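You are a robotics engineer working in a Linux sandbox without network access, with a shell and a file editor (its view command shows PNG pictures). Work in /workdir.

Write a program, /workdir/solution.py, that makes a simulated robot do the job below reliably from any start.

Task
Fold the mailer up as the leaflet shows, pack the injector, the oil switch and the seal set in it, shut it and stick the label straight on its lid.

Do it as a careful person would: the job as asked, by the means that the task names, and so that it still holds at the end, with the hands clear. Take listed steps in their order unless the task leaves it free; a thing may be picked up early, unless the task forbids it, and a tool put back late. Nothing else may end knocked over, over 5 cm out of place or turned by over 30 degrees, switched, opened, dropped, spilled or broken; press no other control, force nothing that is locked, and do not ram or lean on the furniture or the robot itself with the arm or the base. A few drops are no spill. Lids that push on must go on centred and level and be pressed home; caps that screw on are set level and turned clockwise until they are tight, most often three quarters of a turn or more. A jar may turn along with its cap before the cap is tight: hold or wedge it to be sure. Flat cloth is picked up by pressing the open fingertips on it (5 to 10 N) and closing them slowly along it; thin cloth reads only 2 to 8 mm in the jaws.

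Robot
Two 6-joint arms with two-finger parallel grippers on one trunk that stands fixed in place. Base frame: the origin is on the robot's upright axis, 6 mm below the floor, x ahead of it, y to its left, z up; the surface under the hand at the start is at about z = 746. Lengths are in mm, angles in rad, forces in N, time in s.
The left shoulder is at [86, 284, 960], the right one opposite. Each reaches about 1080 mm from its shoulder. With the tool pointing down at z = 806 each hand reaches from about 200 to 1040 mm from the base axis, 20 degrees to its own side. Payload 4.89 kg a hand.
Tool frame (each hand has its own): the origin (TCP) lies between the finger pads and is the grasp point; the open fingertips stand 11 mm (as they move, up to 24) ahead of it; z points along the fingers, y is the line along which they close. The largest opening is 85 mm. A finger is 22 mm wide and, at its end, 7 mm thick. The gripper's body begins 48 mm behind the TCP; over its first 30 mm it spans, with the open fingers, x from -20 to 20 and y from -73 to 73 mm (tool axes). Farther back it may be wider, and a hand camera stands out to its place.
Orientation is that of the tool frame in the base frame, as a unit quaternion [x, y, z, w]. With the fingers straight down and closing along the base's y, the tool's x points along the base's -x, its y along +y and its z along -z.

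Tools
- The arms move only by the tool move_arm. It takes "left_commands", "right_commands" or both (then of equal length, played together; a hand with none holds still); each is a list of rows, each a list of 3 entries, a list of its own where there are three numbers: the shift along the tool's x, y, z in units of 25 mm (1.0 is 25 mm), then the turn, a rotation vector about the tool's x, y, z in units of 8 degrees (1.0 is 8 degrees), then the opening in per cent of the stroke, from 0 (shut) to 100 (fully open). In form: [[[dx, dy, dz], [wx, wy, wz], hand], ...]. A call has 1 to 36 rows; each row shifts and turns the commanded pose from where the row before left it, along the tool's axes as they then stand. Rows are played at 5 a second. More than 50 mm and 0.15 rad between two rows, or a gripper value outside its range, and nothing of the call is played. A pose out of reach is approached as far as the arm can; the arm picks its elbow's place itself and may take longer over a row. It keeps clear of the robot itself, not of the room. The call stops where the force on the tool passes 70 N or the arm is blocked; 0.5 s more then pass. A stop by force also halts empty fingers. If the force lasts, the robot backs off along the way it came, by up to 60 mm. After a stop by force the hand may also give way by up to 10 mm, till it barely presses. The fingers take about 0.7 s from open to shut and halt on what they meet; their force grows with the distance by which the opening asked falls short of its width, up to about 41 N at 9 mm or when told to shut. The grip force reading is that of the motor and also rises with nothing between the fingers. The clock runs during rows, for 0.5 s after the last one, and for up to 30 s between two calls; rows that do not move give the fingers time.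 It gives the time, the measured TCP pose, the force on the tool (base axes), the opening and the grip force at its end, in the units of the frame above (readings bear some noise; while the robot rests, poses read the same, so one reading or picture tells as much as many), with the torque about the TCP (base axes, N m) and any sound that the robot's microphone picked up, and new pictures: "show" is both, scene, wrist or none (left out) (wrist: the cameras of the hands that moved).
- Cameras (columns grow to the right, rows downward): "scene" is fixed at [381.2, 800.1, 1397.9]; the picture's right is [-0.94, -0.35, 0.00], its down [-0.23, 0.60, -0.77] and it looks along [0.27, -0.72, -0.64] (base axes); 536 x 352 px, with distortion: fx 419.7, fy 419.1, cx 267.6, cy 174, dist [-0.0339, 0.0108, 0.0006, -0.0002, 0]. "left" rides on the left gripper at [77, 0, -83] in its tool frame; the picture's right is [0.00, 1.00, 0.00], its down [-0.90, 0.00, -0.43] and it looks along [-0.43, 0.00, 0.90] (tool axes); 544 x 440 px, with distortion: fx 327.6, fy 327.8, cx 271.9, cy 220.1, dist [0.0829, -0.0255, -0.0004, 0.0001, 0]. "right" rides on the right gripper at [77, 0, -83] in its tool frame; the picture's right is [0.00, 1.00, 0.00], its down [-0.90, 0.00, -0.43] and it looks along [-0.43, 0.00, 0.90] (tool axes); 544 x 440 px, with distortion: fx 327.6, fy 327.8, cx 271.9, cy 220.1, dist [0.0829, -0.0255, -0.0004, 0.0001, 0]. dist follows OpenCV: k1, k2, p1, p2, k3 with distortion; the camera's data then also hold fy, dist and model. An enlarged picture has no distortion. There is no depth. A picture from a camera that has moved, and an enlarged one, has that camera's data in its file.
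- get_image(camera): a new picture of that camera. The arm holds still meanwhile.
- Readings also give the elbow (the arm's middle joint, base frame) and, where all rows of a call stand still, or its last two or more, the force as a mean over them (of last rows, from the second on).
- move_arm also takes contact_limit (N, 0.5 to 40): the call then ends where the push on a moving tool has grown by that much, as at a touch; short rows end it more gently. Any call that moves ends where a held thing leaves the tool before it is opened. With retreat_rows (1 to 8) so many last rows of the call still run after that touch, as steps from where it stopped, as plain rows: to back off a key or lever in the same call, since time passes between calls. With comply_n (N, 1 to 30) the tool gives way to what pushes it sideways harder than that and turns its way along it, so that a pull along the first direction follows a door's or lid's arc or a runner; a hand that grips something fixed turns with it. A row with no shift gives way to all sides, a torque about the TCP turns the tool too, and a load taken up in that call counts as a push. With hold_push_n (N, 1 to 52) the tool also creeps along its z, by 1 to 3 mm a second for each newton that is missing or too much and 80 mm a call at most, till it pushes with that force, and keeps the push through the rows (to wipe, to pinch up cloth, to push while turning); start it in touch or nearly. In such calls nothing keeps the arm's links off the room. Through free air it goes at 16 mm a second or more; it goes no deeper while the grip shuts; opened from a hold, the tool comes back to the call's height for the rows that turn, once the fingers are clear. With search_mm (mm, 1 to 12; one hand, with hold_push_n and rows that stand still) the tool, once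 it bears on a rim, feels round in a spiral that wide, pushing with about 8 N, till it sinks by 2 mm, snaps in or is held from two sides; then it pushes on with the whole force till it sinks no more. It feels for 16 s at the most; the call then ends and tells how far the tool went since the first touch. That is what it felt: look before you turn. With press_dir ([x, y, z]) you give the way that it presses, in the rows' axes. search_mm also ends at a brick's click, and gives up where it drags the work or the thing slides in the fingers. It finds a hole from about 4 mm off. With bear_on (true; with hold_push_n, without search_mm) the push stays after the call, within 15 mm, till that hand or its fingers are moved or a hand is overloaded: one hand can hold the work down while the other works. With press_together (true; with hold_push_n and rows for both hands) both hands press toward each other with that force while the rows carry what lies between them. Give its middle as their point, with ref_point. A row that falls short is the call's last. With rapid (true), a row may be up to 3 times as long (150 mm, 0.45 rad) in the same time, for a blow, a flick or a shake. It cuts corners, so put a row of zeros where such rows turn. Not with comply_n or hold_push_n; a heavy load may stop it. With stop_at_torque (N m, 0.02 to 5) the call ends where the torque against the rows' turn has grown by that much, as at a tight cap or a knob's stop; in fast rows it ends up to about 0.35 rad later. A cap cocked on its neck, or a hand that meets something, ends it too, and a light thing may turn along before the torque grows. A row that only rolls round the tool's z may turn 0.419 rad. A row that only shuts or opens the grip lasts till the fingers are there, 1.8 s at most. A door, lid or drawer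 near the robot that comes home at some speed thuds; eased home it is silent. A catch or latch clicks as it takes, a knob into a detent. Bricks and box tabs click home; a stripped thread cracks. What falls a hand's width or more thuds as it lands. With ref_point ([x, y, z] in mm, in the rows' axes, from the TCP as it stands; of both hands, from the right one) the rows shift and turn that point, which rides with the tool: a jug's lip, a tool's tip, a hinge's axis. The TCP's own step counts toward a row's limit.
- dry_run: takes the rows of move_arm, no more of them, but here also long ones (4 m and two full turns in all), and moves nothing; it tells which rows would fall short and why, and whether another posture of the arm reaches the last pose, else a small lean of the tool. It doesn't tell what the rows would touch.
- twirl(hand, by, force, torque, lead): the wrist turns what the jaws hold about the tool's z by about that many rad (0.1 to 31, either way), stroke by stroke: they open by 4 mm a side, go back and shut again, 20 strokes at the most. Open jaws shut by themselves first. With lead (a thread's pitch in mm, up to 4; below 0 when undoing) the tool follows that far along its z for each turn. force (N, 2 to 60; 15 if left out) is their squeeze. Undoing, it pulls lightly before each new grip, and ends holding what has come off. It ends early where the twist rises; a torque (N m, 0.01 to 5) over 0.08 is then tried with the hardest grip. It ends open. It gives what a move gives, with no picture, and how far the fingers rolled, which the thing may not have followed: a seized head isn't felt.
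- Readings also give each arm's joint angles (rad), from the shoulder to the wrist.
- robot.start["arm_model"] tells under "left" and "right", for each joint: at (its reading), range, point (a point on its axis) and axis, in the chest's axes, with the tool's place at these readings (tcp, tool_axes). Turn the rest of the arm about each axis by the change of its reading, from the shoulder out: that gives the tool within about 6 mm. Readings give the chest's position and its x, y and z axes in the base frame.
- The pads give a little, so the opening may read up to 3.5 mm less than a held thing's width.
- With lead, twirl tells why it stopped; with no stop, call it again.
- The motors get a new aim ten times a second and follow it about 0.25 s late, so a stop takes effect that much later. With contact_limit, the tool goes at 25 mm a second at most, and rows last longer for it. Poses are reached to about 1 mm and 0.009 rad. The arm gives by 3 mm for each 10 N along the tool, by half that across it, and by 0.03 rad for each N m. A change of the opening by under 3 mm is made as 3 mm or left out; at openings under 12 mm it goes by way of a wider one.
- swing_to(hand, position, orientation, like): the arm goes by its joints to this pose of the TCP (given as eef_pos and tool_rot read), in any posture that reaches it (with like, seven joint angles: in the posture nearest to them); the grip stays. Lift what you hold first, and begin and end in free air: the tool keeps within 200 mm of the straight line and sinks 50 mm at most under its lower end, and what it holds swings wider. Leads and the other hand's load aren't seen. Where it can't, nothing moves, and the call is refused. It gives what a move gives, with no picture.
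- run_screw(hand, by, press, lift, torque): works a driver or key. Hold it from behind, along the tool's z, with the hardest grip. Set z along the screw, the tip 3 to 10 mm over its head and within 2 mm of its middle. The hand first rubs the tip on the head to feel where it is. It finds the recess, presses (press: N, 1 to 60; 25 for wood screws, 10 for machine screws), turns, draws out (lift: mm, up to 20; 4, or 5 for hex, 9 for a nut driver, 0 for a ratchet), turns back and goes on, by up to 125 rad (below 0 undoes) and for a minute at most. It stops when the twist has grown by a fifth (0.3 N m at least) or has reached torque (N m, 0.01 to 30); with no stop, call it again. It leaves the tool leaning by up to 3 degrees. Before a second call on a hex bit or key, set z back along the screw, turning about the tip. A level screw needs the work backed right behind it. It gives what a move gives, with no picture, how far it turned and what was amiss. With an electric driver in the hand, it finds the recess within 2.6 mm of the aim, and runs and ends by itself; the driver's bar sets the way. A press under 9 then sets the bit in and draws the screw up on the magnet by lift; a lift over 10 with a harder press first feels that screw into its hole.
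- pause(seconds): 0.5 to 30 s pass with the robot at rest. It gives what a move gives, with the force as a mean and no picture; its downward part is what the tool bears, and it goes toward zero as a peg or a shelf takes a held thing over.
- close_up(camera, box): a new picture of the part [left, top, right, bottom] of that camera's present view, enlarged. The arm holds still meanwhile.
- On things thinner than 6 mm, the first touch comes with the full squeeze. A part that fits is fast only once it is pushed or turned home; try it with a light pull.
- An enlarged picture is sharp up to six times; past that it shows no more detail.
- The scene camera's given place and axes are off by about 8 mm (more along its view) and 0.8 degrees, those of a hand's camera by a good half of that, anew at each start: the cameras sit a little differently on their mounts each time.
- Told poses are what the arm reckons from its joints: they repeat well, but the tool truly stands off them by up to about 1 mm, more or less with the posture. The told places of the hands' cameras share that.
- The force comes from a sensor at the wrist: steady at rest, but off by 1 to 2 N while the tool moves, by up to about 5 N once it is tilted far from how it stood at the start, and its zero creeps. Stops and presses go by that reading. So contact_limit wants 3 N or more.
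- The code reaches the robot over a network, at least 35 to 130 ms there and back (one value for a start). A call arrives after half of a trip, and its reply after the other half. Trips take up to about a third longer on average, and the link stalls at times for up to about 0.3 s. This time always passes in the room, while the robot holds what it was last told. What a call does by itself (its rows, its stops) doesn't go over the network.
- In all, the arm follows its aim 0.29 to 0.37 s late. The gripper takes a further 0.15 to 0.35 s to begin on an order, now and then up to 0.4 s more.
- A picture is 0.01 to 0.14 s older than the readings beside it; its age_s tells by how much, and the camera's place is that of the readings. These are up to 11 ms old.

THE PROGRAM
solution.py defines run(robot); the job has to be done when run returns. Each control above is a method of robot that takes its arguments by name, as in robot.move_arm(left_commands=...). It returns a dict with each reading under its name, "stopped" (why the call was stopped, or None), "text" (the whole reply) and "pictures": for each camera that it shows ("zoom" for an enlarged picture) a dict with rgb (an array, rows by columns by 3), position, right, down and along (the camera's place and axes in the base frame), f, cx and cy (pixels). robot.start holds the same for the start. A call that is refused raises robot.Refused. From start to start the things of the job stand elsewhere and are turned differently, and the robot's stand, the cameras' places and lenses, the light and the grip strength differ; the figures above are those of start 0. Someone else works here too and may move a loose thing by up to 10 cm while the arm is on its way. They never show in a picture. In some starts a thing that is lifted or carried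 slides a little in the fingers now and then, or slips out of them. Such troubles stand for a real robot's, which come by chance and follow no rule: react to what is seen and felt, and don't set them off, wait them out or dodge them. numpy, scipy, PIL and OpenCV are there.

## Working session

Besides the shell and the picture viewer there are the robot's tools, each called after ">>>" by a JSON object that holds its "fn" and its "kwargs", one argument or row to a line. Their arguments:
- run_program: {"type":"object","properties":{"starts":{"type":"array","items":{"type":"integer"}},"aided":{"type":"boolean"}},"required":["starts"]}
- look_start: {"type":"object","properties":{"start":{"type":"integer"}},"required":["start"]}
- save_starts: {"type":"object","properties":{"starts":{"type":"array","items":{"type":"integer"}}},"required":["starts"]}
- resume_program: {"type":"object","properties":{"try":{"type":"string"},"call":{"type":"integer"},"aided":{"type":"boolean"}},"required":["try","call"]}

Start 0 reads:
time_s: 0.0
left_eef_pos: [546.5, 375.4, 1089.7]
left_tool_rot: [0.001, 1.0, 0.0, 0.0]
left_ft_force: [0.0, 0.0, 0.0]
left_ft_torque: [0.0, 0.0, 0.0]
left_grip_width: 85.1
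left_finger_force: 0.0
left_joint angles: [-0.187, -0.044, 0.0, 1.751, 1.705, 1.571, -0.187]
left_elbow: [43.1, 410.1, 1385.0]
right_eef_pos: [635.0, -152.3, 993.7]
right_tool_rot: [0.001, 1.0, 0.0, 0.001]
right_ft_force: [0.0, 0.0, 0.0]
right_ft_torque: [0.0, 0.0, 0.0]
right_grip_width: 85.1
right_finger_force: 0.0
right_joint angles: [0.223, 0.354, 0.0, 1.536, 1.892, 1.571, 0.223]
right_elbow: [201.9, -380.9, 1359.2]
chest position: [-0.1, -0.1, 960.0]
chest axes: [[1.0, -0.0004, 0.0], [0.0004, 1.0, 0.0], [0.0, 0.0, 1.0]]
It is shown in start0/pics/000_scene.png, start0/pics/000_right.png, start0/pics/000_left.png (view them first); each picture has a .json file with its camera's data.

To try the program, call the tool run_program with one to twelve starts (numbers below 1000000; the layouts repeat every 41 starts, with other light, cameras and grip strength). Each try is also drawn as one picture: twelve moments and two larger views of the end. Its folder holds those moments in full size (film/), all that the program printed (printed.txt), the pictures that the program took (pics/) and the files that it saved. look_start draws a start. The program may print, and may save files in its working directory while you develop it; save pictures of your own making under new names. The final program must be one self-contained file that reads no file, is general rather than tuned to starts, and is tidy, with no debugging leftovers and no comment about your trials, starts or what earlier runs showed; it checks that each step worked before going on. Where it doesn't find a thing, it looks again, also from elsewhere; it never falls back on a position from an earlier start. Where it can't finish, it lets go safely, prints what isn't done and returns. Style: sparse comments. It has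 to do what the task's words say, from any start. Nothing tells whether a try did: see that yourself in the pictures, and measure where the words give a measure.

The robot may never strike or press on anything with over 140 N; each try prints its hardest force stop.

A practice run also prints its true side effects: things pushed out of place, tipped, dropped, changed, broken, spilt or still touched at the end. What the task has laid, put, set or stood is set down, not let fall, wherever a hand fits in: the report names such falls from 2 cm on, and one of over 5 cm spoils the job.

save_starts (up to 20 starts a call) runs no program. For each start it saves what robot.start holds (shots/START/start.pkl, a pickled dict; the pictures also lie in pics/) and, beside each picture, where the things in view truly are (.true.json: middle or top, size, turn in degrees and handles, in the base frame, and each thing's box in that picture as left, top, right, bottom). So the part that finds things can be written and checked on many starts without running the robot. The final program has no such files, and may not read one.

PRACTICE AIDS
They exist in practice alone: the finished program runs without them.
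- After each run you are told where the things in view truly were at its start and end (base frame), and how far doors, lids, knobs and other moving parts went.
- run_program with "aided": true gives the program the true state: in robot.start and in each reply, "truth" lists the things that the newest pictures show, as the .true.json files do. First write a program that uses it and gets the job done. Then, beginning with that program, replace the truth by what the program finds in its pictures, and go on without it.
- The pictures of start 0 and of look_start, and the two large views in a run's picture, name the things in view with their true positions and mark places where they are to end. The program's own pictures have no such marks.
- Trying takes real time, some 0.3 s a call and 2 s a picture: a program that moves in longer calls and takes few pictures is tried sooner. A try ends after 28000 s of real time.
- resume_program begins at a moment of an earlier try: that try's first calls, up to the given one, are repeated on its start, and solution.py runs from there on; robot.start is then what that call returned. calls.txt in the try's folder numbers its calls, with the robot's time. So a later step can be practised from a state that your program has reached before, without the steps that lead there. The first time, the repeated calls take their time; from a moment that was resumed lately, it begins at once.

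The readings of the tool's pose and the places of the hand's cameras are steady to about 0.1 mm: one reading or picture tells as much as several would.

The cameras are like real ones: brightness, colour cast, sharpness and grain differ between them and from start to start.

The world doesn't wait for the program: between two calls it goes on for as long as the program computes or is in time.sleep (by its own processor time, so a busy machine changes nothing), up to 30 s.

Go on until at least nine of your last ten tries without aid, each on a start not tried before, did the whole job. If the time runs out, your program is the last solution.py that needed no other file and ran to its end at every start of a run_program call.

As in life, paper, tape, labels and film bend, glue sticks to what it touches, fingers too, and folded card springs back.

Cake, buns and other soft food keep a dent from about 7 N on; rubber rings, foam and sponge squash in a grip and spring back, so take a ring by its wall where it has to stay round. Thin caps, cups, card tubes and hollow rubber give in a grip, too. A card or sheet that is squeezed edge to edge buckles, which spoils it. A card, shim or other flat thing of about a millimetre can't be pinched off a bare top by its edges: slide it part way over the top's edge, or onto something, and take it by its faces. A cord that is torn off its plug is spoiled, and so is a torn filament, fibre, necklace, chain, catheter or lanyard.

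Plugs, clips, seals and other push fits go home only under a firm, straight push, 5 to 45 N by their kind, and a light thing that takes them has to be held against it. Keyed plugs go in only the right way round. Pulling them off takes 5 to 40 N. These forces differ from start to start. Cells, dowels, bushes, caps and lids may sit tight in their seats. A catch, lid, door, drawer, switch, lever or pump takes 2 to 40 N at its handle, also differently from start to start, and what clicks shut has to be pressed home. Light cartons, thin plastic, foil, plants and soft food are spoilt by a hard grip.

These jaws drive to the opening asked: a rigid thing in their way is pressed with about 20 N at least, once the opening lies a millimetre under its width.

```bash
cd /workdir; ls -laR . | head -50; cat start0/pics/*.json; nproc; free -g
```

```text
.:
total 16
drwxr-xr-x  4 agent agent 4096 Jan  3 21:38 .
drwxr-xr-x 22 root  root  4096 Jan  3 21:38 ..
drwxr-xr-x  2 agent agent 4096 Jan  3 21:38 pics
drwxr-xr-x  3 agent agent 4096 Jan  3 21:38 start0

./pics:
total 8
drwxr-xr-x 2 agent agent 4096 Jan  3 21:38 .
drwxr-xr-x 4 agent agent 4096 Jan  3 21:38 ..

./start0:
total 12
drwxr-xr-x 3 agent agent 4096 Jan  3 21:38 .
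drwxr-xr-x 4 agent agent 4096 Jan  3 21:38 ..
drwxr-xr-x 2 agent agent 4096 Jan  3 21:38 pics

./start0/pics:
total 924
drwxr-xr-x 2 agent agent   4096 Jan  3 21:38 .
drwxr-xr-x 3 agent agent   4096 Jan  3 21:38 ..
-rw-r--r-- 1 agent agent    274 Jan  1  1970 000_left.json
-rw-r--r-- 1 agent agent 344334 Jan  1  1970 000_left.png
-rw-r--r-- 1 agent agent    275 Jan  1  1970 000_right.json
-rw-r--r-- 1 agent agent 263533 Jan  1  1970 000_right.png
-rw-r--r-- 1 agent agent    275 Jan  1  1970 000_scene.json
-rw-r--r-- 1 agent agent 309439 Jan  1  1970 000_scene.png
{"position": [469.9, 376.5, 1173.8], "right": [0.0007, 1.0, -0.0004], "down": [0.9031, -0.0004, 0.4293], "along": [0.4293, -0.0007, -0.9031], "f": 327.6, "cx": 271.9, "cy": 220.1, "fy": 327.8, "dist": [0.0829, -0.0255, -0.0004, 0.0001, 0], "model": "radial", "age_s": 0.048}{"position": [557.9, -152.4, 1075.0], "right": [0.0006, 1.0, -0.0002], "down": [0.9026, -0.0005, 0.4305], "along": [0.4305, -0.0005, -0.9026], "f": 327.6, "cx": 271.9, "cy": 220.1, "fy": 327.8, "dist": [0.0829, -0.0255, -0.0004, 0.0001, 0], "model": "radial", "age_s": 0.022}{"position": [381.2, 800.1, 1397.9], "right": [-0.9352, -0.3542, 0.0], "down": [-0.2277, 0.6013, -0.7659], "along": [0.2712, -0.7162, -0.643], "f": 419.7, "cx": 267.6, "cy": 174.0, "fy": 419.1, "dist": [-0.0339, 0.0108, 0.0006, -0.0002, 0], "model": "radial", "age_s": 0.052}2
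               total        used        free      shared  buff/cache   available
Mem:               3           0           3           0           0           3
Swap:              0           0           0
```

View /workdir/start0/pics/000_scene.png

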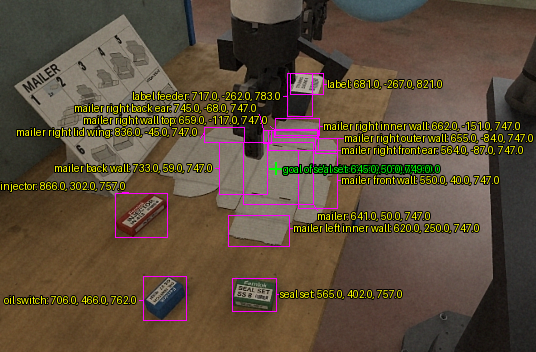

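View /workdir/start0/pics/000_right.png

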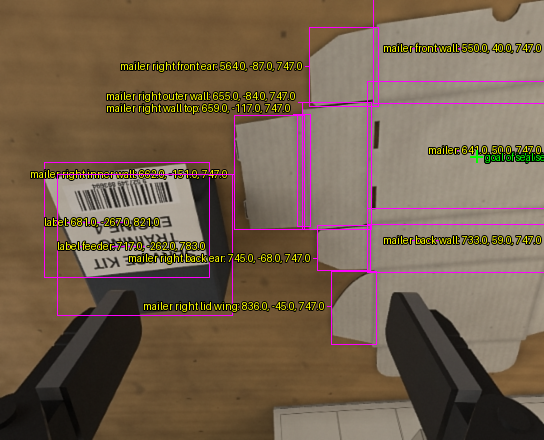

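View /workdir/start0/pics/000_left.png

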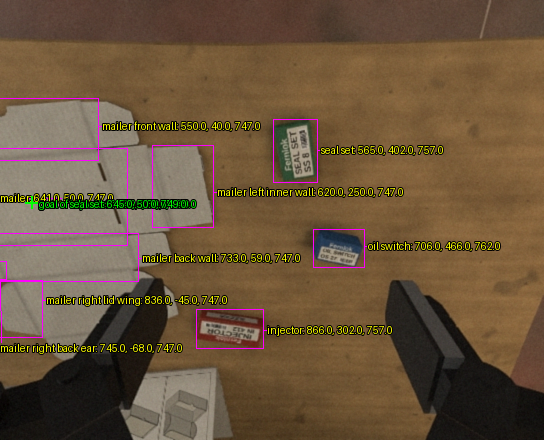

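>>> {"fn": "save_starts", "kwargs": {
  "starts": [0,1,2,3,4,5,6,7,8,9,10,11,12,13,14,15,16,17,18,19]
}}

```text
shots/0: start.pkl, pics/000_scene.true.json, pics/000_right.true.json, pics/000_left.true.json
shots/1: start.pkl, pics/000_scene.true.json, pics/000_right.true.json, pics/000_left.true.json
shots/2: start.pkl, pics/000_scene.true.json, pics/000_right.true.json, pics/000_left.true.json
shots/3: start.pkl, pics/000_scene.true.json, pics/000_right.true.json, pics/000_left.true.json
shots/4: start.pkl, pics/000_scene.true.json, pics/000_right.true.json, pics/000_left.true.json
shots/5: start.pkl, pics/000_scene.true.json, pics/000_right.true.json, pics/000_left.true.json
shots/6: start.pkl, pics/000_scene.true.json, pics/000_right.true.json, pics/000_left.true.json
shots/7: start.pkl, pics/000_scene.true.json, pics/000_right.true.json, pics/000_left.true.json
shots/8: start.pkl, pics/000_scene.true.json, pics/000_right.true.json, pics/000_left.true.json
shots/9: start.pkl, pics/000_scene.true.json, pics/000_right.true.json, pics/000_left.true.json
shots/10: start.pkl, pics/000_scene.true.json, pics/000_right.true.json, pics/000_left.true.json
shots/11: start.pkl, pics/000_scene.true.json, pics/000_right.true.json, pics/000_left.true.json
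shots/12: start.pkl, pics/000_scene.true.json, pics/000_right.true.json, pics/000_left.true.json
shots/13: start.pkl, pics/000_scene.true.json, pics/000_right.true.json, pics/000_left.true.json
shots/14: start.pkl, pics/000_scene.true.json, pics/000_right.true.json, pics/000_left.true.json
shots/15: start.pkl, pics/000_scene.true.json, pics/000_right.true.json, pics/000_left.true.json
shots/16: start.pkl, pics/000_scene.true.json, pics/000_right.true.json, pics/000_left.true.json
shots/17: start.pkl, pics/000_scene.true.json, pics/000_right.true.json, pics/000_left.true.json
shots/18: start.pkl, pics/000_scene.true.json, pics/000_right.true.json, pics/000_left.true.json
shots/19: start.pkl, pics/000_scene.true.json, pics/000_right.true.json, pics/000_left.true.json
```

```bash
cd /workdir; ls -R shots/0; cat shots/0/pics/000_scene.true.json; echo; cat shots/0/pics/000_right.true.json; echo; python3 -c "
import pickle
d=pickle.load(open('shots/0/start.pkl','rb'))
for k,v in d.items():
    if k=='pictures':
        for c,p in v.items(): print(c,{a:(b if a!='rgb' else b.shape) for a,b in p.items()})
    else: print(k,v)
"; python3 -V; pip list 2>/dev/null
```

```text
shots/0:
pics
start.pkl

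shots/0/pics:
000_left.json
000_left.png
000_left.true.json
000_right.json
000_right.png
000_right.true.json
000_scene.json
000_scene.png
000_scene.true.json
{"time_s": 0.0, "things": [{"name": "mailer", "centre": [641.0, 50.0, 747.0], "size": [206.0, 123.0, 3.0], "yaw": -84.0, "tilt": 0, "foot_top_z": [746.0, 749.0], "box": [243, 142, 313, 204]}, {"name": "injector", "centre": [866.0, 302.0, 757.0], "size": [105.0, 46.0, 22.0], "yaw": -101.0, "tilt": 0, "foot_top_z": [746.0, 768.0], "box": [115, 193, 167, 237]}, {"name": "mailer inside", "top": [645.0, 50.0, 749.0], "size": [162.0, 96.0], "yaw": -84.0}, {"name": "oil switch", "centre": [706.0, 466.0, 762.0], "size": [60.0, 36.0, 32.0], "yaw": 77.0, "tilt": 0, "foot_top_z": [746.0, 778.0], "box": [143, 276, 186, 320]}, {"name": "seal set", "centre": [565.0, 402.0, 757.0], "size": [70.0, 45.0, 22.0], "yaw": -169.0, "tilt": 0, "foot_top_z": [746.0, 768.0], "box": [232, 278, 276, 311]}, {"name": "label", "centre": [681.0, -267.0, 821.0], "size": [110.0, 92.0, 0.0], "yaw": -83.0, "tilt": 0, "foot_top_z": [820.0, 822.0], "box": [290, 73, 323, 94]}, {"name": "mailer right inner wall", "centre": [662.0, -151.0, 747.0], "handles": [[665.0, -173.0, 747.0]], "moves": "turns", "axis": [-0.99, -0.11, 0.0], "pivot": [659.0, -121.0, 747.0], "now": 0.0, "shut_open": [90.0, 0.0], "box": [275, 118, 319, 135]}, {"name": "mailer right wall top", "centre": [659.0, -117.0, 747.0], "moves": "turns", "axis": [-0.99, -0.11, 0.0], "pivot": [658.0, -114.0, 747.0], "now": 0.0, "shut_open": [90.0, 0.0], "box": [274, 129, 317, 137]}, {"name": "label feeder", "centre": [717.0, -262.0, 783.0], "size": [120.0, 118.0, 75.0], "yaw": -83.0, "tilt": 0, "foot_top_z": [746.0, 821.0], "box": [287, 73, 312, 116]}, {"name": "mailer right outer wall", "centre":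 [655.0, -84.0, 747.0], "moves": "turns", "axis": [-0.99, -0.11, 0.0], "pivot": [652.0, -53.0, 747.0], "now": 0.0, "shut_open": [90.0, 0.0], "box": [268, 130, 318, 150]}, {"name": "mailer right front ear", "centre": [564.0, -87.0, 747.0], "handles": [[571.0, -108.0, 747.0]], "moves": "turns", "axis": [-0.99, -0.11, 0.0], "pivot": [559.0, -60.0, 747.0], "now": -0.0, "shut_open": [90.0, 0.0], "box": [315, 138, 337, 153]}, {"name": "mailer right back ear", "centre": [745.0, -68.0, 747.0], "handles": [[743.0, -90.0, 747.0]], "moves": "turns", "axis": [-0.99, -0.11, 0.0], "pivot": [744.0, -40.0, 747.0], "now": 0.0, "shut_open": [90.0, 0.0], "box": [263, 130, 271, 143]}, {"name": "mailer front wall", "centre": [550.0, 40.0, 747.0], "moves": "turns", "axis": [-0.11, 0.99, 0.0], "pivot": [580.0, 43.0, 747.0], "now": 0.0, "shut_open": [90.0, 0.0], "box": [298, 150, 337, 208]}, {"name": "mailer right lid wing", "centre": [836.0, -45.0, 747.0], "handles": [[851.0, -65.0, 747.0]], "moves": "turns", "axis": [-0.99, -0.11, 0.0], "pivot": [831.0, -23.0, 747.0], "now": 0.0, "shut_open": [90.0, 0.0], "box": [204, 127, 244, 142]}, {"name": "mailer back wall", "centre": [733.0, 59.0, 747.0], "moves": "turns", "axis": [0.11, -0.99, 0.0], "pivot": [702.0, 56.0, 747.0], "now": -0.0, "shut_open": [90.0, 0.0], "box": [219, 142, 267, 194]}, {"name": "mailer left inner wall", "centre": [620.0, 250.0, 747.0], "handles": [[617.0, 272.0, 747.0]], "moves": "turns", "axis": [0.99, 0.11, 0.0], "pivot": [623.0, 220.0, 747.0], "now": 0.0, "shut_open": [90.0, 0.0], "box": [228, 215, 289, 246]}]}
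{"time_s": 0.0, "things": [{"name": "mailer", "centre": [641.0, 50.0, 747.0], "size": [206.0, 123.0, 3.0], "yaw": -84.0, "tilt": 0, "foot_top_z": [746.0, 749.0], "box": [367, 81, 550, 224]}, {"name": "injector", "centre": [866.0, 302.0, 757.0], "size": [105.0, 46.0, 22.0], "yaw": -101.0, "tilt": 0, "foot_top_z": [746.0, 768.0]}, {"name": "mailer inside", "top": [645.0, 50.0, 749.0], "size": [162.0, 96.0], "yaw": -84.0}, {"name": "oil switch", "centre": [706.0, 466.0, 762.0], "size": [60.0, 36.0, 32.0], "yaw": 77.0, "tilt": 0, "foot_top_z": [746.0, 778.0]}, {"name": "seal set", "centre": [565.0, 402.0, 757.0], "size": [70.0, 45.0, 22.0], "yaw": -169.0, "tilt": 0, "foot_top_z": [746.0, 768.0]}, {"name": "label", "centre": [681.0, -267.0, 821.0], "size": [110.0, 92.0, 0.0], "yaw": -83.0, "tilt": 0, "foot_top_z": [820.0, 822.0], "box": [44, 162, 209, 277]}, {"name": "mailer right inner wall", "centre": [662.0, -151.0, 747.0], "handles": [[665.0, -173.0, 747.0]], "moves": "turns", "axis": [-0.99, -0.11, 0.0], "pivot": [659.0, -121.0, 747.0], "now": 0.0, "shut_open": [90.0, 0.0], "box": [234, 115, 304, 229]}, {"name": "mailer right wall top", "centre": [659.0, -117.0, 747.0], "moves": "turns", "axis": [-0.99, -0.11, 0.0], "pivot": [658.0, -114.0, 747.0], "now": 0.0, "shut_open": [90.0, 0.0], "box": [297, 114, 310, 226]}, {"name": "label feeder", "centre": [717.0, -262.0, 783.0], "size": [120.0, 118.0, 75.0], "yaw": -83.0, "tilt": 0, "foot_top_z": [746.0, 821.0], "box": [57, 174, 232, 315]}, {"name": "mailer right outer wall", "centre": [655.0, -84.0, 747.0], "moves": "turns", "axis": [-0.99, -0.11, 0.0], "pivot": [652.0, -53.0, 747.0], "now": 0.0, "shut_open": [90.0, 0.0], "box": [302, 102, 371, 229]}, {"name": "mailer right front ear", "centre": [564.0, -87.0, 747.0], "handles":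 [[571.0, -108.0, 747.0]], "moves": "turns", "axis": [-0.99, -0.11, 0.0], "pivot": [559.0, -60.0, 747.0], "now": -0.0, "shut_open": [90.0, 0.0], "box": [309, 27, 378, 106]}, {"name": "mailer right back ear", "centre": [745.0, -68.0, 747.0], "handles": [[743.0, -90.0, 747.0]], "moves": "turns", "axis": [-0.99, -0.11, 0.0], "pivot": [744.0, -40.0, 747.0], "now": 0.0, "shut_open": [90.0, 0.0], "box": [317, 225, 370, 270]}, {"name": "mailer front wall", "centre": [550.0, 40.0, 747.0], "moves": "turns", "axis": [-0.11, 0.99, 0.0], "pivot": [580.0, 43.0, 747.0], "now": 0.0, "shut_open": [90.0, 0.0], "box": [373, -1, 552, 103]}, {"name": "mailer right lid wing", "centre": [836.0, -45.0, 747.0], "handles": [[851.0, -65.0, 747.0]], "moves": "turns", "axis": [-0.99, -0.11, 0.0], "pivot": [831.0, -23.0, 747.0], "now": 0.0, "shut_open": [90.0, 0.0], "box": [331, 271, 376, 344]}, {"name": "mailer back wall", "centre": [733.0, 59.0, 747.0], "moves": "turns", "axis": [0.11, -0.99, 0.0], "pivot": [702.0, 56.0, 747.0], "now": -0.0, "shut_open": [90.0, 0.0], "box": [367, 208, 548, 272]}, {"name": "mailer left inner wall", "centre": [620.0, 250.0, 747.0], "handles": [[617.0, 272.0, 747.0]], "moves": "turns", "axis": [0.99, 0.11, 0.0], "pivot": [623.0, 220.0, 747.0], "now": 0.0, "shut_open": [90.0, 0.0]}]}
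stopped None
text time_s: 0.0
left_eef_pos: [546.5, 375.4, 1089.7]
left_tool_rot: [0.001, 1.0, 0.0, 0.0]
left_ft_force: [0.0, 0.0, 0.0]
left_ft_torque: [0.0, 0.0, 0.0]
left_grip_width: 85.1
left_finger_force: 0.0
left_joint angles: [-0.187, -0.044, 0.0, 1.751, 1.705, 1.571, -0.187]
left_elbow: [43.1, 410.1, 1385.0]
right_eef_pos: [635.0, -152.3, 993.7]
right_tool_rot: [0.001, 1.0, 0.0, 0.001]
right_ft_force: [0.0, 0.0, 0.0]
right_ft_torque: [0.0, 0.0, 0.0]
right_grip_width: 85.1
right_finger_force: 0.0
right_joint angles: [0.223, 0.354, 0.0, 1.536, 1.892, 1.571, 0.223]
right_elbow: [201.9, -380.9, 1359.2]
chest position: [-0.1, -0.1, 960.0]
chest axes: [[1.0, -0.0004, 0.0], [0.0004, 1.0, 0.0], [0.0, 0.0, 1.0]]
time_s 0.0
left_eef_pos [546.5, 375.4, 1089.7]
left_tool_rot [0.001, 1.0, 0.0, 0.0]
left_ft_force [0.0, 0.0, 0.0]
left_ft_torque [0.0, 0.0, 0.0]
left_grip_width 85.1
left_finger_force 0.0
left_joint angles [-0.187, -0.044, 0.0, 1.751, 1.705, 1.571, -0.187]
left_elbow [43.1, 410.1, 1385.0]
right_eef_pos [635.0, -152.3, 993.7]
right_tool_rot [0.001, 1.0, 0.0, 0.001]
right_ft_force [0.0, 0.0, 0.0]
right_ft_torque [0.0, 0.0, 0.0]
right_grip_width 85.1
right_finger_force 0.0
right_joint angles [0.223, 0.354, 0.0, 1.536, 1.892, 1.571, 0.223]
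right_elbow [201.9, -380.9, 1359.2]
chest position [-0.1, -0.1, 960.0]
chest axes [[1.0, -0.0004, 0.0], [0.0004, 1.0, 0.0], [0.0, 0.0, 1.0]]
scene {'position': array([ 381.2,  800.1, 1397.9]), 'right': array([-0.9352, -0.3542,  0.    ]), 'down': array([-0.2277,  0.6013, -0.7659]), 'along': array([ 0.2712, -0.7162, -0.643 ]), 'f': 419.7, 'cx': 267.6, 'cy': 174.0, 'fy': 419.1, 'dist': array([-0.0339,  0.0108,  0.0006, -0.0002,  0.    ]), 'model': 'radial', 'age_s': 0.052, 'rgb': (352, 536, 3)}
right {'position': array([ 557.9, -152.4, 1075. ]), 'right': array([ 6.e-04,  1.e+00, -2.e-04]), 'down': array([ 9.026e-01, -5.000e-04,  4.305e-01]), 'along': array([ 4.305e-01, -5.000e-04, -9.026e-01]), 'f': 327.6, 'cx': 271.9, 'cy': 220.1, 'fy': 327.8, 'dist': array([ 0.0829, -0.0255, -0.0004,  0.0001,  0.    ]), 'model': 'radial', 'age_s': 0.022, 'rgb': (440, 544, 3)}
left {'position': array([ 469.9,  376.5, 1173.8]), 'right': array([ 7.e-04,  1.e+00, -4.e-04]), 'down': array([ 9.031e-01, -4.000e-04,  4.293e-01]), 'along': array([ 4.293e-01, -7.000e-04, -9.031e-01]), 'f': 327.6, 'cx': 271.9, 'cy': 220.1, 'fy': 327.8, 'dist': array([ 0.0829, -0.0255, -0.0004,  0.0001,  0.    ]), 'model': 'radial', 'age_s': 0.048, 'rgb': (440, 544, 3)}
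arm_model {'left': {'at': [-0.18692, -0.04398, 0.0, 1.75004, 1.70554, 1.5708, -0.18762], 'range': [[-2.96706, 2.96706], [-1.65806, 1.95477], [0.0, 0.0], [0.03491, 2.86234], [-1.15192, 4.76475], [-2.96706, 2.96706], [-3.05433, 3.05433]], 'point': [[60.0, 420.0, 0.0], [85.7, 284.4, 0.0], [85.7, 284.4, 0.0], [42.9, 409.6, 424.6], [424.6, 481.8, 371.8], [448.2, 357.1, 371.8], [546.4, 375.6, 271.8]], 'axis': [[0.0, 0.0, -1.0], [-0.1859, 0.9826, 0.0], [0.0, 0.0, 0.0], [-0.1859, 0.9826, 0.0], [0.1859, -0.9826, 0.0], [0.9826, 0.1859, -0.0003], [0.0003, 0.0, 1.0]], 'slides': [False, False, False, False, False, False, False], 'tcp': [546.4, 375.7, 129.7], 'tool_axes': [[-1.0, 0.0006, 0.0003], [0.0006, 1.0, 0.0], [-0.0003, 0.0, -1.0]]}, 'right': {'at': [0.2234, 0.35448, 0.0, 1.53572, 1.89141, 1.57115, 0.22393], 'range': [[-2.96706, 2.96706], [-1.65806, 1.95477], [0.0, 0.0], [0.03491, 2.86234], [-1.15192, 4.76475], [-2.96706, 2.96706], [-3.05433, 3.05433]], 'point': [[60.0, -420.0, 0.0], [29.4, -285.4, 0.0], [29.4, -285.4, 0.0], [202.3, -380.5, 398.6], [565.2, -298.1, 275.5], [537.1, -174.2, 275.5], [634.8, -152.1, 175.6]], 'axis': [[0.0, 0.0, 1.0], [-0.2215, 0.9752, 0.0], [0.0, 0.0, 0.0], [-0.2215, 0.9752, 0.0], [0.2215, -0.9752, 0.0], [-0.9752, -0.2215, -0.0012], [0.0012, -0.0001, -1.0]], 'slides': [False, False, False, False, False, False, False], 'tcp': [634.9, -152.1, 33.6], 'tool_axes': [[-1.0, 0.0005, -0.0012], [0.0005, 1.0, -0.0001], [0.0012, -0.0001, -1.0]]}}
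Python 3.13.15
```

>>> {"fn": "save_starts", "kwargs": {
  "starts": [20,21,22,23,24,25]
}}

```text
shots/20: start.pkl, pics/000_scene.true.json, pics/000_right.true.json, pics/000_left.true.json
shots/21: start.pkl, pics/000_scene.true.json, pics/000_right.true.json, pics/000_left.true.json
shots/22: start.pkl, pics/000_scene.true.json, pics/000_right.true.json, pics/000_left.true.json
shots/23: start.pkl, pics/000_scene.true.json, pics/000_right.true.json, pics/000_left.true.json
shots/24: start.pkl, pics/000_scene.true.json, pics/000_right.true.json, pics/000_left.true.json
shots/25: start.pkl, pics/000_scene.true.json, pics/000_right.true.json, pics/000_left.true.json
```

```bash
cd /workdir; python3 -c "
import pickle, json, numpy as np, cv2
print(cv2.__version__, np.__version__)
import scipy; print(scipy.__version__)
ims=[]
for s in range(26):
    d=pickle.load(open(f'shots/{s}/start.pkl','rb'))
    ims.append(d['pictures']['scene']['rgb'])
    T={}
    for c in ['scene','left','right']:
        for t in json.load(open(f'shots/{s}/pics/000_{c}.true.json'))['things']: T[t['name']]=t
    print(s, d['left_eef_pos'], d['right_eef_pos'], d['pictures']['scene']['position'], d['chest position'], ims[-1].shape)
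    for n,t in T.items():
        if 'size' in t: print('    ',n,t.get('centre',t.get('top')),t['size'],t['yaw'])
for k in range(3):
    sub=ims[k*9:k*9+9]
    while len(sub)<9: sub.append(sub[0]*0)
    cv2.imwrite(f'/tmp/m{k}.png',np.vstack([np.hstack(sub[i*3:i*3+3]) for i in range(3)])[:,:,::-1])
"; python3 -c "import mujoco" ; python3 -c "import matplotlib"; python3 -c "import torch"; which gcc g++ cc
```

```text
4.12.0 2.3.5
1.16.1
0 [546.5, 375.4, 1089.7] [635.0, -152.3, 993.7] [ 381.2  800.1 1397.9] [-0.1, -0.1, 960.0] (352, 536, 3)
     mailer [641.0, 50.0, 747.0] [206.0, 123.0, 3.0] -84.0
     injector [866.0, 302.0, 757.0] [105.0, 46.0, 22.0] -101.0
     mailer inside [645.0, 50.0, 749.0] [162.0, 96.0] -84.0
     oil switch [706.0, 466.0, 762.0] [60.0, 36.0, 32.0] 77.0
     seal set [565.0, 402.0, 757.0] [70.0, 45.0, 22.0] -169.0
     label [681.0, -267.0, 821.0] [110.0, 92.0, 0.0] -83.0
     label feeder [717.0, -262.0, 783.0] [120.0, 118.0, 75.0] -83.0
1 [671.9, 305.8, 1023.2] [650.4, -302.1, 1049.2] [ 651.2 -872.1 1439.4] [0.2, -0.0, 960.0] (352, 536, 3)
     mailer [692.0, -164.0, 746.0] [206.0, 123.0, 3.0] -131.0
     injector [944.0, 180.0, 755.0] [105.0, 46.0, 22.0] -68.0
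     mailer inside [695.0, -167.0, 747.0] [162.0, 96.0] -131.0
     oil switch [758.0, 341.0, 760.0] [60.0, 36.0, 32.0] 47.0
     seal set [708.0, 181.0, 755.0] [70.0, 45.0, 22.0] -27.0
     label [693.0, -453.0, 819.0] [110.0, 92.0, 0.0] -123.0
     label feeder [724.0, -473.0, 782.0] [120.0, 118.0, 75.0] -123.0
2 [613.3, 247.7, 1058.3] [537.4, -158.0, 1006.0] [ 548.1 -601.  1603.7] [0.1, -0.2, 959.9] (352, 536, 3)
     mailer [715.0, 6.0, 733.0] [206.0, 123.0, 3.0] -156.0
     injector [722.0, 340.0, 743.0] [105.0, 46.0, 22.0] -135.0
     mailer inside [717.0, 2.0, 735.0] [162.0, 96.0] -156.0
     oil switch [499.0, 153.0, 748.0] [60.0, 36.0, 32.0] 175.0
     seal set [562.0, 248.0, 743.0] [70.0, 45.0, 22.0] -53.0
     label [690.0, -412.0, 807.0] [110.0, 92.0, 0.0] -90.0
3 [560.1, 309.9, 1011.8] [595.6, -125.5, 1023.7] [  53.9 -875.8 1622.3] [0.2, 0.1, 960.1] (352, 536, 3)
     mailer [613.0, -18.0, 733.0] [206.0, 123.0, 3.0] -107.0
     injector [785.0, 256.0, 743.0] [105.0, 46.0, 22.0] 30.0
     mailer inside [617.0, -19.0, 735.0] [162.0, 96.0] -107.0
     oil switch [559.0, 213.0, 748.0] [60.0, 36.0, 32.0] -14.0
     seal set [574.0, 391.0, 743.0] [70.0, 45.0, 22.0] -157.0
     label [824.0, -319.0, 807.0] [110.0, 92.0, 0.0] -78.0
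4 [468.0, 382.7, 1001.4] [602.6, -162.9, 1015.4] [ 529.1  599.3 1703.4] [0.1, -0.1, 959.9] (352, 536, 3)
     mailer [757.0, 99.0, 745.0] [206.0, 123.0, 3.0] -152.0
     injector [741.0, 344.0, 754.0] [105.0, 46.0, 22.0] 57.0
     mailer inside [759.0, 96.0, 746.0] [162.0, 96.0] -152.0
     oil switch [844.0, 409.0, 759.0] [60.0, 36.0, 32.0] -112.0
     seal set [710.0, 467.0, 754.0] [70.0, 45.0, 22.0] -131.0
     label [675.0, -270.0, 818.0] [110.0, 92.0, 0.0] -115.0
     label feeder [709.0, -286.0, 781.0] [120.0, 118.0, 75.0] -115.0
5 [621.4, 301.0, 997.4] [593.2, -181.7, 1047.7] [ 271.9 -815.9 1505.1] [0.0, 0.0, 960.1] (352, 536, 3)
     mailer [795.0, -22.0, 749.0] [206.0, 123.0, 3.0] 174.0
     injector [588.0, 161.0, 759.0] [105.0, 46.0, 22.0] -29.0
     mailer inside [794.0, -26.0, 751.0] [162.0, 96.0] 174.0
     oil switch [780.0, 264.0, 764.0] [60.0, 36.0, 32.0] 146.0
     seal set [630.0, 272.0, 759.0] [70.0, 45.0, 22.0] -148.0
     label [664.0, -491.0, 823.0] [110.0, 92.0, 0.0] -59.0
6 [517.2, 217.3, 1074.4] [594.8, -232.8, 1073.7] [ 342.6 -716.1 1367.6] [-0.0, 0.1, 960.1] (352, 536, 3)
     mailer [741.0, -132.0, 737.0] [206.0, 123.0, 3.0] 31.0
     injector [992.0, 178.0, 746.0] [105.0, 46.0, 22.0] -123.0
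     mailer inside [739.0, -129.0, 738.0] [162.0, 96.0] 31.0
     oil switch [597.0, 342.0, 751.0] [60.0, 36.0, 32.0] -74.0
     seal set [808.0, 332.0, 746.0] [70.0, 45.0, 22.0] 127.0
     label [916.0, -393.0, 810.0] [110.0, 92.0, 0.0] -67.0
7 [458.5, 383.5, 1021.4] [641.4, -80.5, 982.5] [ 409.   518.4 1658.9] [-0.0, 0.0, 960.0] (352, 536, 3)
     mailer [789.0, 49.0, 749.0] [206.0, 123.0, 3.0] 86.0
     injector [711.0, 389.0, 759.0] [105.0, 46.0, 22.0] 178.0
     mailer inside [785.0, 50.0, 751.0] [162.0, 96.0] 86.0
     oil switch [586.0, 382.0, 764.0] [60.0, 36.0, 32.0] 171.0
     seal set [740.0, 491.0, 759.0] [70.0, 45.0, 22.0] -129.0
     label [806.0, -295.0, 823.0] [110.0, 92.0, 0.0] -72.0
8 [702.3, 260.3, 1022.0] [671.2, -288.6, 1014.3] [  352.3 -1016.5  1708.3] [-0.0, -0.1, 960.0] (352, 536, 3)
     mailer [593.0, -180.0, 739.0] [206.0, 123.0, 3.0] -74.0
     injector [882.0, 191.0, 749.0] [105.0, 46.0, 22.0] -109.0
     mailer inside [596.0, -178.0, 741.0] [162.0, 96.0] -74.0
     oil switch [778.0, 124.0, 754.0] [60.0, 36.0, 32.0] 135.0
     seal set [602.0, 176.0, 749.0] [70.0, 45.0, 22.0] 76.0
     label [800.0, -409.0, 813.0] [110.0, 92.0, 0.0] -131.0
     label feeder [828.0, -433.0, 775.0] [120.0, 118.0, 75.0] -131.0
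9 [516.9, 333.9, 1062.3] [630.1, -106.6, 979.3] [ 483.2  191.5 1817.1] [0.1, -0.0, 960.0] (352, 536, 3)
     mailer [652.0, 2.0, 735.0] [206.0, 123.0, 3.0] -66.0
     injector [808.0, 305.0, 744.0] [105.0, 46.0, 22.0] -83.0
     mailer inside [656.0, 4.0, 736.0] [162.0, 96.0] -66.0
     oil switch [740.0, 407.0, 749.0] [60.0, 36.0, 32.0] -178.0
     seal set [632.0, 293.0, 744.0] [70.0, 45.0, 22.0] -1.0
     label [946.0, -324.0, 808.0] [110.0, 92.0, 0.0] -107.0
10 [625.6, 253.7, 1000.1] [660.2, -192.0, 968.6] [ 232.4  929.5 1554.3] [-0.2, -0.0, 960.0] (352, 536, 3)
     mailer [668.0, -44.0, 734.0] [206.0, 123.0, 3.0] -104.0
     injector [840.0, 235.0, 744.0] [105.0, 46.0, 22.0] 79.0
     mailer inside [672.0, -45.0, 736.0] [162.0, 96.0] -104.0
     oil switch [685.0, 316.0, 749.0] [60.0, 36.0, 32.0] -26.0
     seal set [518.0, 190.0, 744.0] [70.0, 45.0, 22.0] 28.0
     label [666.0, -387.0, 808.0] [110.0, 92.0, 0.0] -115.0
     label feeder [699.0, -402.0, 770.0] [120.0, 118.0, 75.0] -115.0
11 [637.0, 329.2, 1023.5] [669.7, -191.6, 981.2] [ 419.5  135.2 1804.4] [-0.0, -0.1, 960.0] (352, 536, 3)
     mailer [678.0, -28.0, 737.0] [206.0, 123.0, 3.0] -159.0
     injector [776.0, 283.0, 747.0] [105.0, 46.0, 22.0] -3.0
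     mailer inside [680.0, -32.0, 739.0] [162.0, 96.0] -159.0
     oil switch [661.0, 188.0, 752.0] [60.0, 36.0, 32.0] -123.0
     seal set [637.0, 370.0, 747.0] [70.0, 45.0, 22.0] -152.0
     label [790.0, -370.0, 811.0] [110.0, 92.0, 0.0] -120.0
12 [608.9, 328.4, 1056.1] [534.6, -168.2, 1023.8] [ 470.1 -744.  1556.1] [0.0, -0.0, 959.9] (352, 536, 3)
     mailer [729.0, -66.0, 743.0] [206.0, 123.0, 3.0] -32.0
     injector [889.0, 318.0, 752.0] [105.0, 46.0, 22.0] -108.0
     mailer inside [731.0, -63.0, 744.0] [162.0, 96.0] -32.0
     oil switch [678.0, 236.0, 757.0] [60.0, 36.0, 32.0] 81.0
     seal set [566.0, 433.0, 752.0] [70.0, 45.0, 22.0] -56.0
     label [622.0, -415.0, 816.0] [110.0, 92.0, 0.0] -98.0
     label feeder [659.0, -420.0, 779.0] [120.0, 118.0, 75.0] -98.0
13 [617.1, 327.1, 1029.5] [535.8, -164.1, 1013.0] [ 577.3 -633.7 1647. ] [0.2, 0.0, 959.9] (352, 536, 3)
     mailer [750.0, -110.0, 737.0] [206.0, 123.0, 3.0] -11.0
     injector [703.0, 256.0, 746.0] [105.0, 46.0, 22.0] 150.0
     mailer inside [751.0, -106.0, 738.0] [162.0, 96.0] -11.0
     oil switch [569.0, 405.0, 751.0] [60.0, 36.0, 32.0] 91.0
     seal set [588.0, 265.0, 746.0] [70.0, 45.0, 22.0] -3.0
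     label [600.0, -390.0, 810.0] [110.0, 92.0, 0.0] -72.0
     label feeder [635.0, -379.0, 773.0] [120.0, 118.0, 75.0] -72.0
14 [528.0, 270.4, 986.2] [663.9, -244.9, 1081.3] [ 127.5 -689.8 1399.9] [0.0, -0.0, 959.9] (352, 536, 3)
     mailer [623.0, -85.0, 744.0] [206.0, 123.0, 3.0] 153.0
     injector [595.0, 341.0, 754.0] [105.0, 46.0, 22.0] -47.0
     mailer inside [622.0, -88.0, 746.0] [162.0, 96.0] 153.0
     oil switch [536.0, 234.0, 759.0] [60.0, 36.0, 32.0] -17.0
     seal set [471.0, 137.0, 754.0] [70.0, 45.0, 22.0] 87.0
     label [731.0, -408.0, 818.0] [110.0, 92.0, 0.0] -99.0
     label feeder [768.0, -414.0, 780.0] [120.0, 118.0, 75.0] -99.0
15 [628.4, 424.8, 979.6] [551.3, -99.2, 1062.3] [   71.8 -1037.9  2025.4] [0.1, -0.1, 960.1] (352, 536, 3)
     mailer [732.0, 9.0, 739.0] [206.0, 123.0, 3.0] 35.0
     injector [774.0, 354.0, 748.0] [105.0, 46.0, 22.0] 23.0
     mailer inside [730.0, 13.0, 740.0] [162.0, 96.0] 35.0
     oil switch [831.0, 235.0, 753.0] [60.0, 36.0, 32.0] 48.0
     seal set [677.0, 441.0, 748.0] [70.0, 45.0, 22.0] 53.0
     label [692.0, -314.0, 812.0] [110.0, 92.0, 0.0] -115.0
16 [501.1, 358.4, 998.8] [640.2, -87.3, 988.8] [ 511.   602.4 1635.2] [0.1, -0.1, 960.0] (352, 536, 3)
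     mailer [742.0, 115.0, 750.0] [206.0, 123.0, 3.0] 124.0
     injector [841.0, 352.0, 760.0] [105.0, 46.0, 22.0] 13.0
     mailer inside [739.0, 113.0, 752.0] [162.0, 96.0] 124.0
     oil switch [677.0, 372.0, 765.0] [60.0, 36.0, 32.0] 125.0
     seal set [560.0, 373.0, 760.0] [70.0, 45.0, 22.0] -92.0
     label [541.0, -235.0, 824.0] [110.0, 92.0, 0.0] -119.0
     label feeder [574.0, -253.0, 786.0] [120.0, 118.0, 75.0] -119.0
17 [651.7, 334.5, 991.5] [659.6, -138.7, 989.3] [ 138.8  606.3 1922.9] [0.1, -0.0, 959.9] (352, 536, 3)
     mailer [645.0, 2.0, 733.0] [206.0, 123.0, 3.0] -73.0
     injector [823.0, 264.0, 743.0] [105.0, 46.0, 22.0] -26.0
     mailer inside [649.0, 3.0, 735.0] [162.0, 96.0] -73.0
     oil switch [715.0, 462.0, 748.0] [60.0, 36.0, 32.0] 126.0
     seal set [946.0, 211.0, 743.0] [70.0, 45.0, 22.0] -170.0
     label [701.0, -345.0, 807.0] [110.0, 92.0, 0.0] -72.0
     label feeder [736.0, -333.0, 769.0] [120.0, 118.0, 75.0] -72.0
18 [577.8, 225.5, 1064.4] [590.4, -276.6, 1006.4] [ 483.2  748.5 1457.7] [0.1, 0.1, 960.0] (352, 536, 3)
     mailer [848.0, -88.0, 747.0] [206.0, 123.0, 3.0] 93.0
     injector [763.0, 232.0, 757.0] [105.0, 46.0, 22.0] -153.0
     mailer inside [844.0, -88.0, 749.0] [162.0, 96.0] 93.0
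     oil switch [640.0, 178.0, 762.0] [60.0, 36.0, 32.0] -64.0
     seal set [710.0, 345.0, 757.0] [70.0, 45.0, 22.0] 47.0
     label [932.0, -395.0, 821.0] [110.0, 92.0, 0.0] -81.0
19 [606.3, 382.0, 1018.9] [552.3, -96.4, 1001.8] [ 116.3 -939.6 1568.5] [-0.1, 0.1, 959.9] (352, 536, 3)
     mailer [588.0, 9.0, 739.0] [206.0, 123.0, 3.0] -98.0
     injector [722.0, 317.0, 749.0] [105.0, 46.0, 22.0] -158.0
     mailer inside [592.0, 8.0, 741.0] [162.0, 96.0] -98.0
     oil switch [717.0, 448.0, 754.0] [60.0, 36.0, 32.0] -137.0
     seal set [603.0, 366.0, 749.0] [70.0, 45.0, 22.0] -3.0
     label [644.0, -370.0, 813.0] [110.0, 92.0, 0.0] -100.0
20 [637.8, 184.2, 1016.2] [633.4, -277.1, 1021.9] [ 677.6 -857.2 1440.6] [-0.1, -0.1, 960.0] (352, 536, 3)
     mailer [735.0, -208.0, 735.0] [206.0, 123.0, 3.0] 24.0
     injector [807.0, 239.0, 745.0] [105.0, 46.0, 22.0] -31.0
     mailer inside [734.0, -204.0, 737.0] [162.0, 96.0] 24.0
     oil switch [857.0, 138.0, 750.0] [60.0, 36.0, 32.0] -10.0
     seal set [666.0, 181.0, 745.0] [70.0, 45.0, 22.0] 68.0
     label [827.0, -462.0, 809.0] [110.0, 92.0, 0.0] -87.0
21 [556.6, 464.3, 978.3] [548.1, -116.9, 996.3] [ 544.9  568.8 1635.2] [0.1, -0.2, 959.8] (352, 536, 3)
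     mailer [715.0, 86.0, 735.0] [206.0, 123.0, 3.0] -105.0
     injector [881.0, 350.0, 744.0] [105.0, 46.0, 22.0] -52.0
     mailer inside [718.0, 85.0, 736.0] [162.0, 96.0] -105.0
     oil switch [975.0, 455.0, 749.0] [60.0, 36.0, 32.0] 34.0
     seal set [660.0, 366.0, 744.0] [70.0, 45.0, 22.0] -56.0
     label [801.0, -289.0, 808.0] [110.0, 92.0, 0.0] -69.0
22 [652.7, 350.6, 1030.2] [540.1, -149.3, 1074.8] [ 759.2 -743.9 1389.6] [-0.1, -0.1, 959.8] (352, 536, 3)
     mailer [738.0, 9.0, 751.0] [206.0, 123.0, 3.0] -105.0
     injector [868.0, 443.0, 761.0] [105.0, 46.0, 22.0] 168.0
     mailer inside [742.0, 8.0, 753.0] [162.0, 96.0] -105.0
     oil switch [875.0, 300.0, 766.0] [60.0, 36.0, 32.0] -112.0
     seal set [625.0, 423.0, 761.0] [70.0, 45.0, 22.0] 42.0
     label [852.0, -276.0, 825.0] [110.0, 92.0, 0.0] -121.0
23 [519.8, 210.7, 1044.5] [647.5, -299.9, 1012.9] [ 600.3  652.7 1496.4] [-0.1, -0.0, 960.1] (352, 536, 3)
     mailer [700.0, -165.0, 745.0] [206.0, 123.0, 3.0] -77.0
     injector [893.0, 316.0, 754.0] [105.0, 46.0, 22.0] -51.0
     mailer inside [704.0, -164.0, 746.0] [162.0, 96.0] -77.0
     oil switch [945.0, 71.0, 759.0] [60.0, 36.0, 32.0] -107.0
     seal set [679.0, 297.0, 754.0] [70.0, 45.0, 22.0] 21.0
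     label [863.0, -501.0, 818.0] [110.0, 92.0, 0.0] -65.0
24 [702.0, 359.0, 998.0] [618.6, -181.2, 1000.0] [ 343.3  418.  1664.9] [-0.0, -0.1, 960.0] (352, 536, 3)
     mailer [664.0, -14.0, 740.0] [206.0, 123.0, 3.0] -66.0
     injector [672.0, 353.0, 750.0] [105.0, 46.0, 22.0] 44.0
     mailer inside [668.0, -12.0, 742.0] [162.0, 96.0] -66.0
     oil switch [690.0, 227.0, 755.0] [60.0, 36.0, 32.0] 58.0
     seal set [790.0, 353.0, 750.0] [70.0, 45.0, 22.0] -109.0
     label [692.0, -409.0, 814.0] [110.0, 92.0, 0.0] -74.0
     label feeder [727.0, -398.0, 776.0] [120.0, 118.0, 75.0] -74.0
25 [645.7, 249.4, 1073.2] [701.0, -234.8, 994.4] [ 270.2  681.8 1362. ] [-0.1, 0.1, 959.9] (352, 536, 3)
     mailer [721.0, -147.0, 748.0] [206.0, 123.0, 3.0] 106.0
     injector [697.0, 264.0, 757.0] [105.0, 46.0, 22.0] -167.0
     mailer inside [717.0, -148.0, 749.0] [162.0, 96.0] 106.0
     oil switch [740.0, 386.0, 762.0] [60.0, 36.0, 32.0] -171.0
     seal set [834.0, 282.0, 757.0] [70.0, 45.0, 22.0] -133.0
     label [907.0, -316.0, 821.0] [110.0, 92.0, 0.0] -126.0Traceback (most recent call last):
  File "<string>", line 1, in <module>
    import matplotlib
ModuleNotFoundError: No module named 'matplotlib'
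Traceback (most recent call last):
  File "<string>", line 1, in <module>
    import torch
ModuleNotFoundError: No module named 'torch'
which: no gcc in (/usr/local/sbin:/usr/local/bin:/usr/sbin:/usr/bin:/sbin:/bin)
which: no g++ in (/usr/local/sbin:/usr/local/bin:/usr/sbin:/usr/bin:/sbin:/bin)
which: no cc in (/usr/local/sbin:/usr/local/bin:/usr/sbin:/usr/bin:/sbin:/bin)
```

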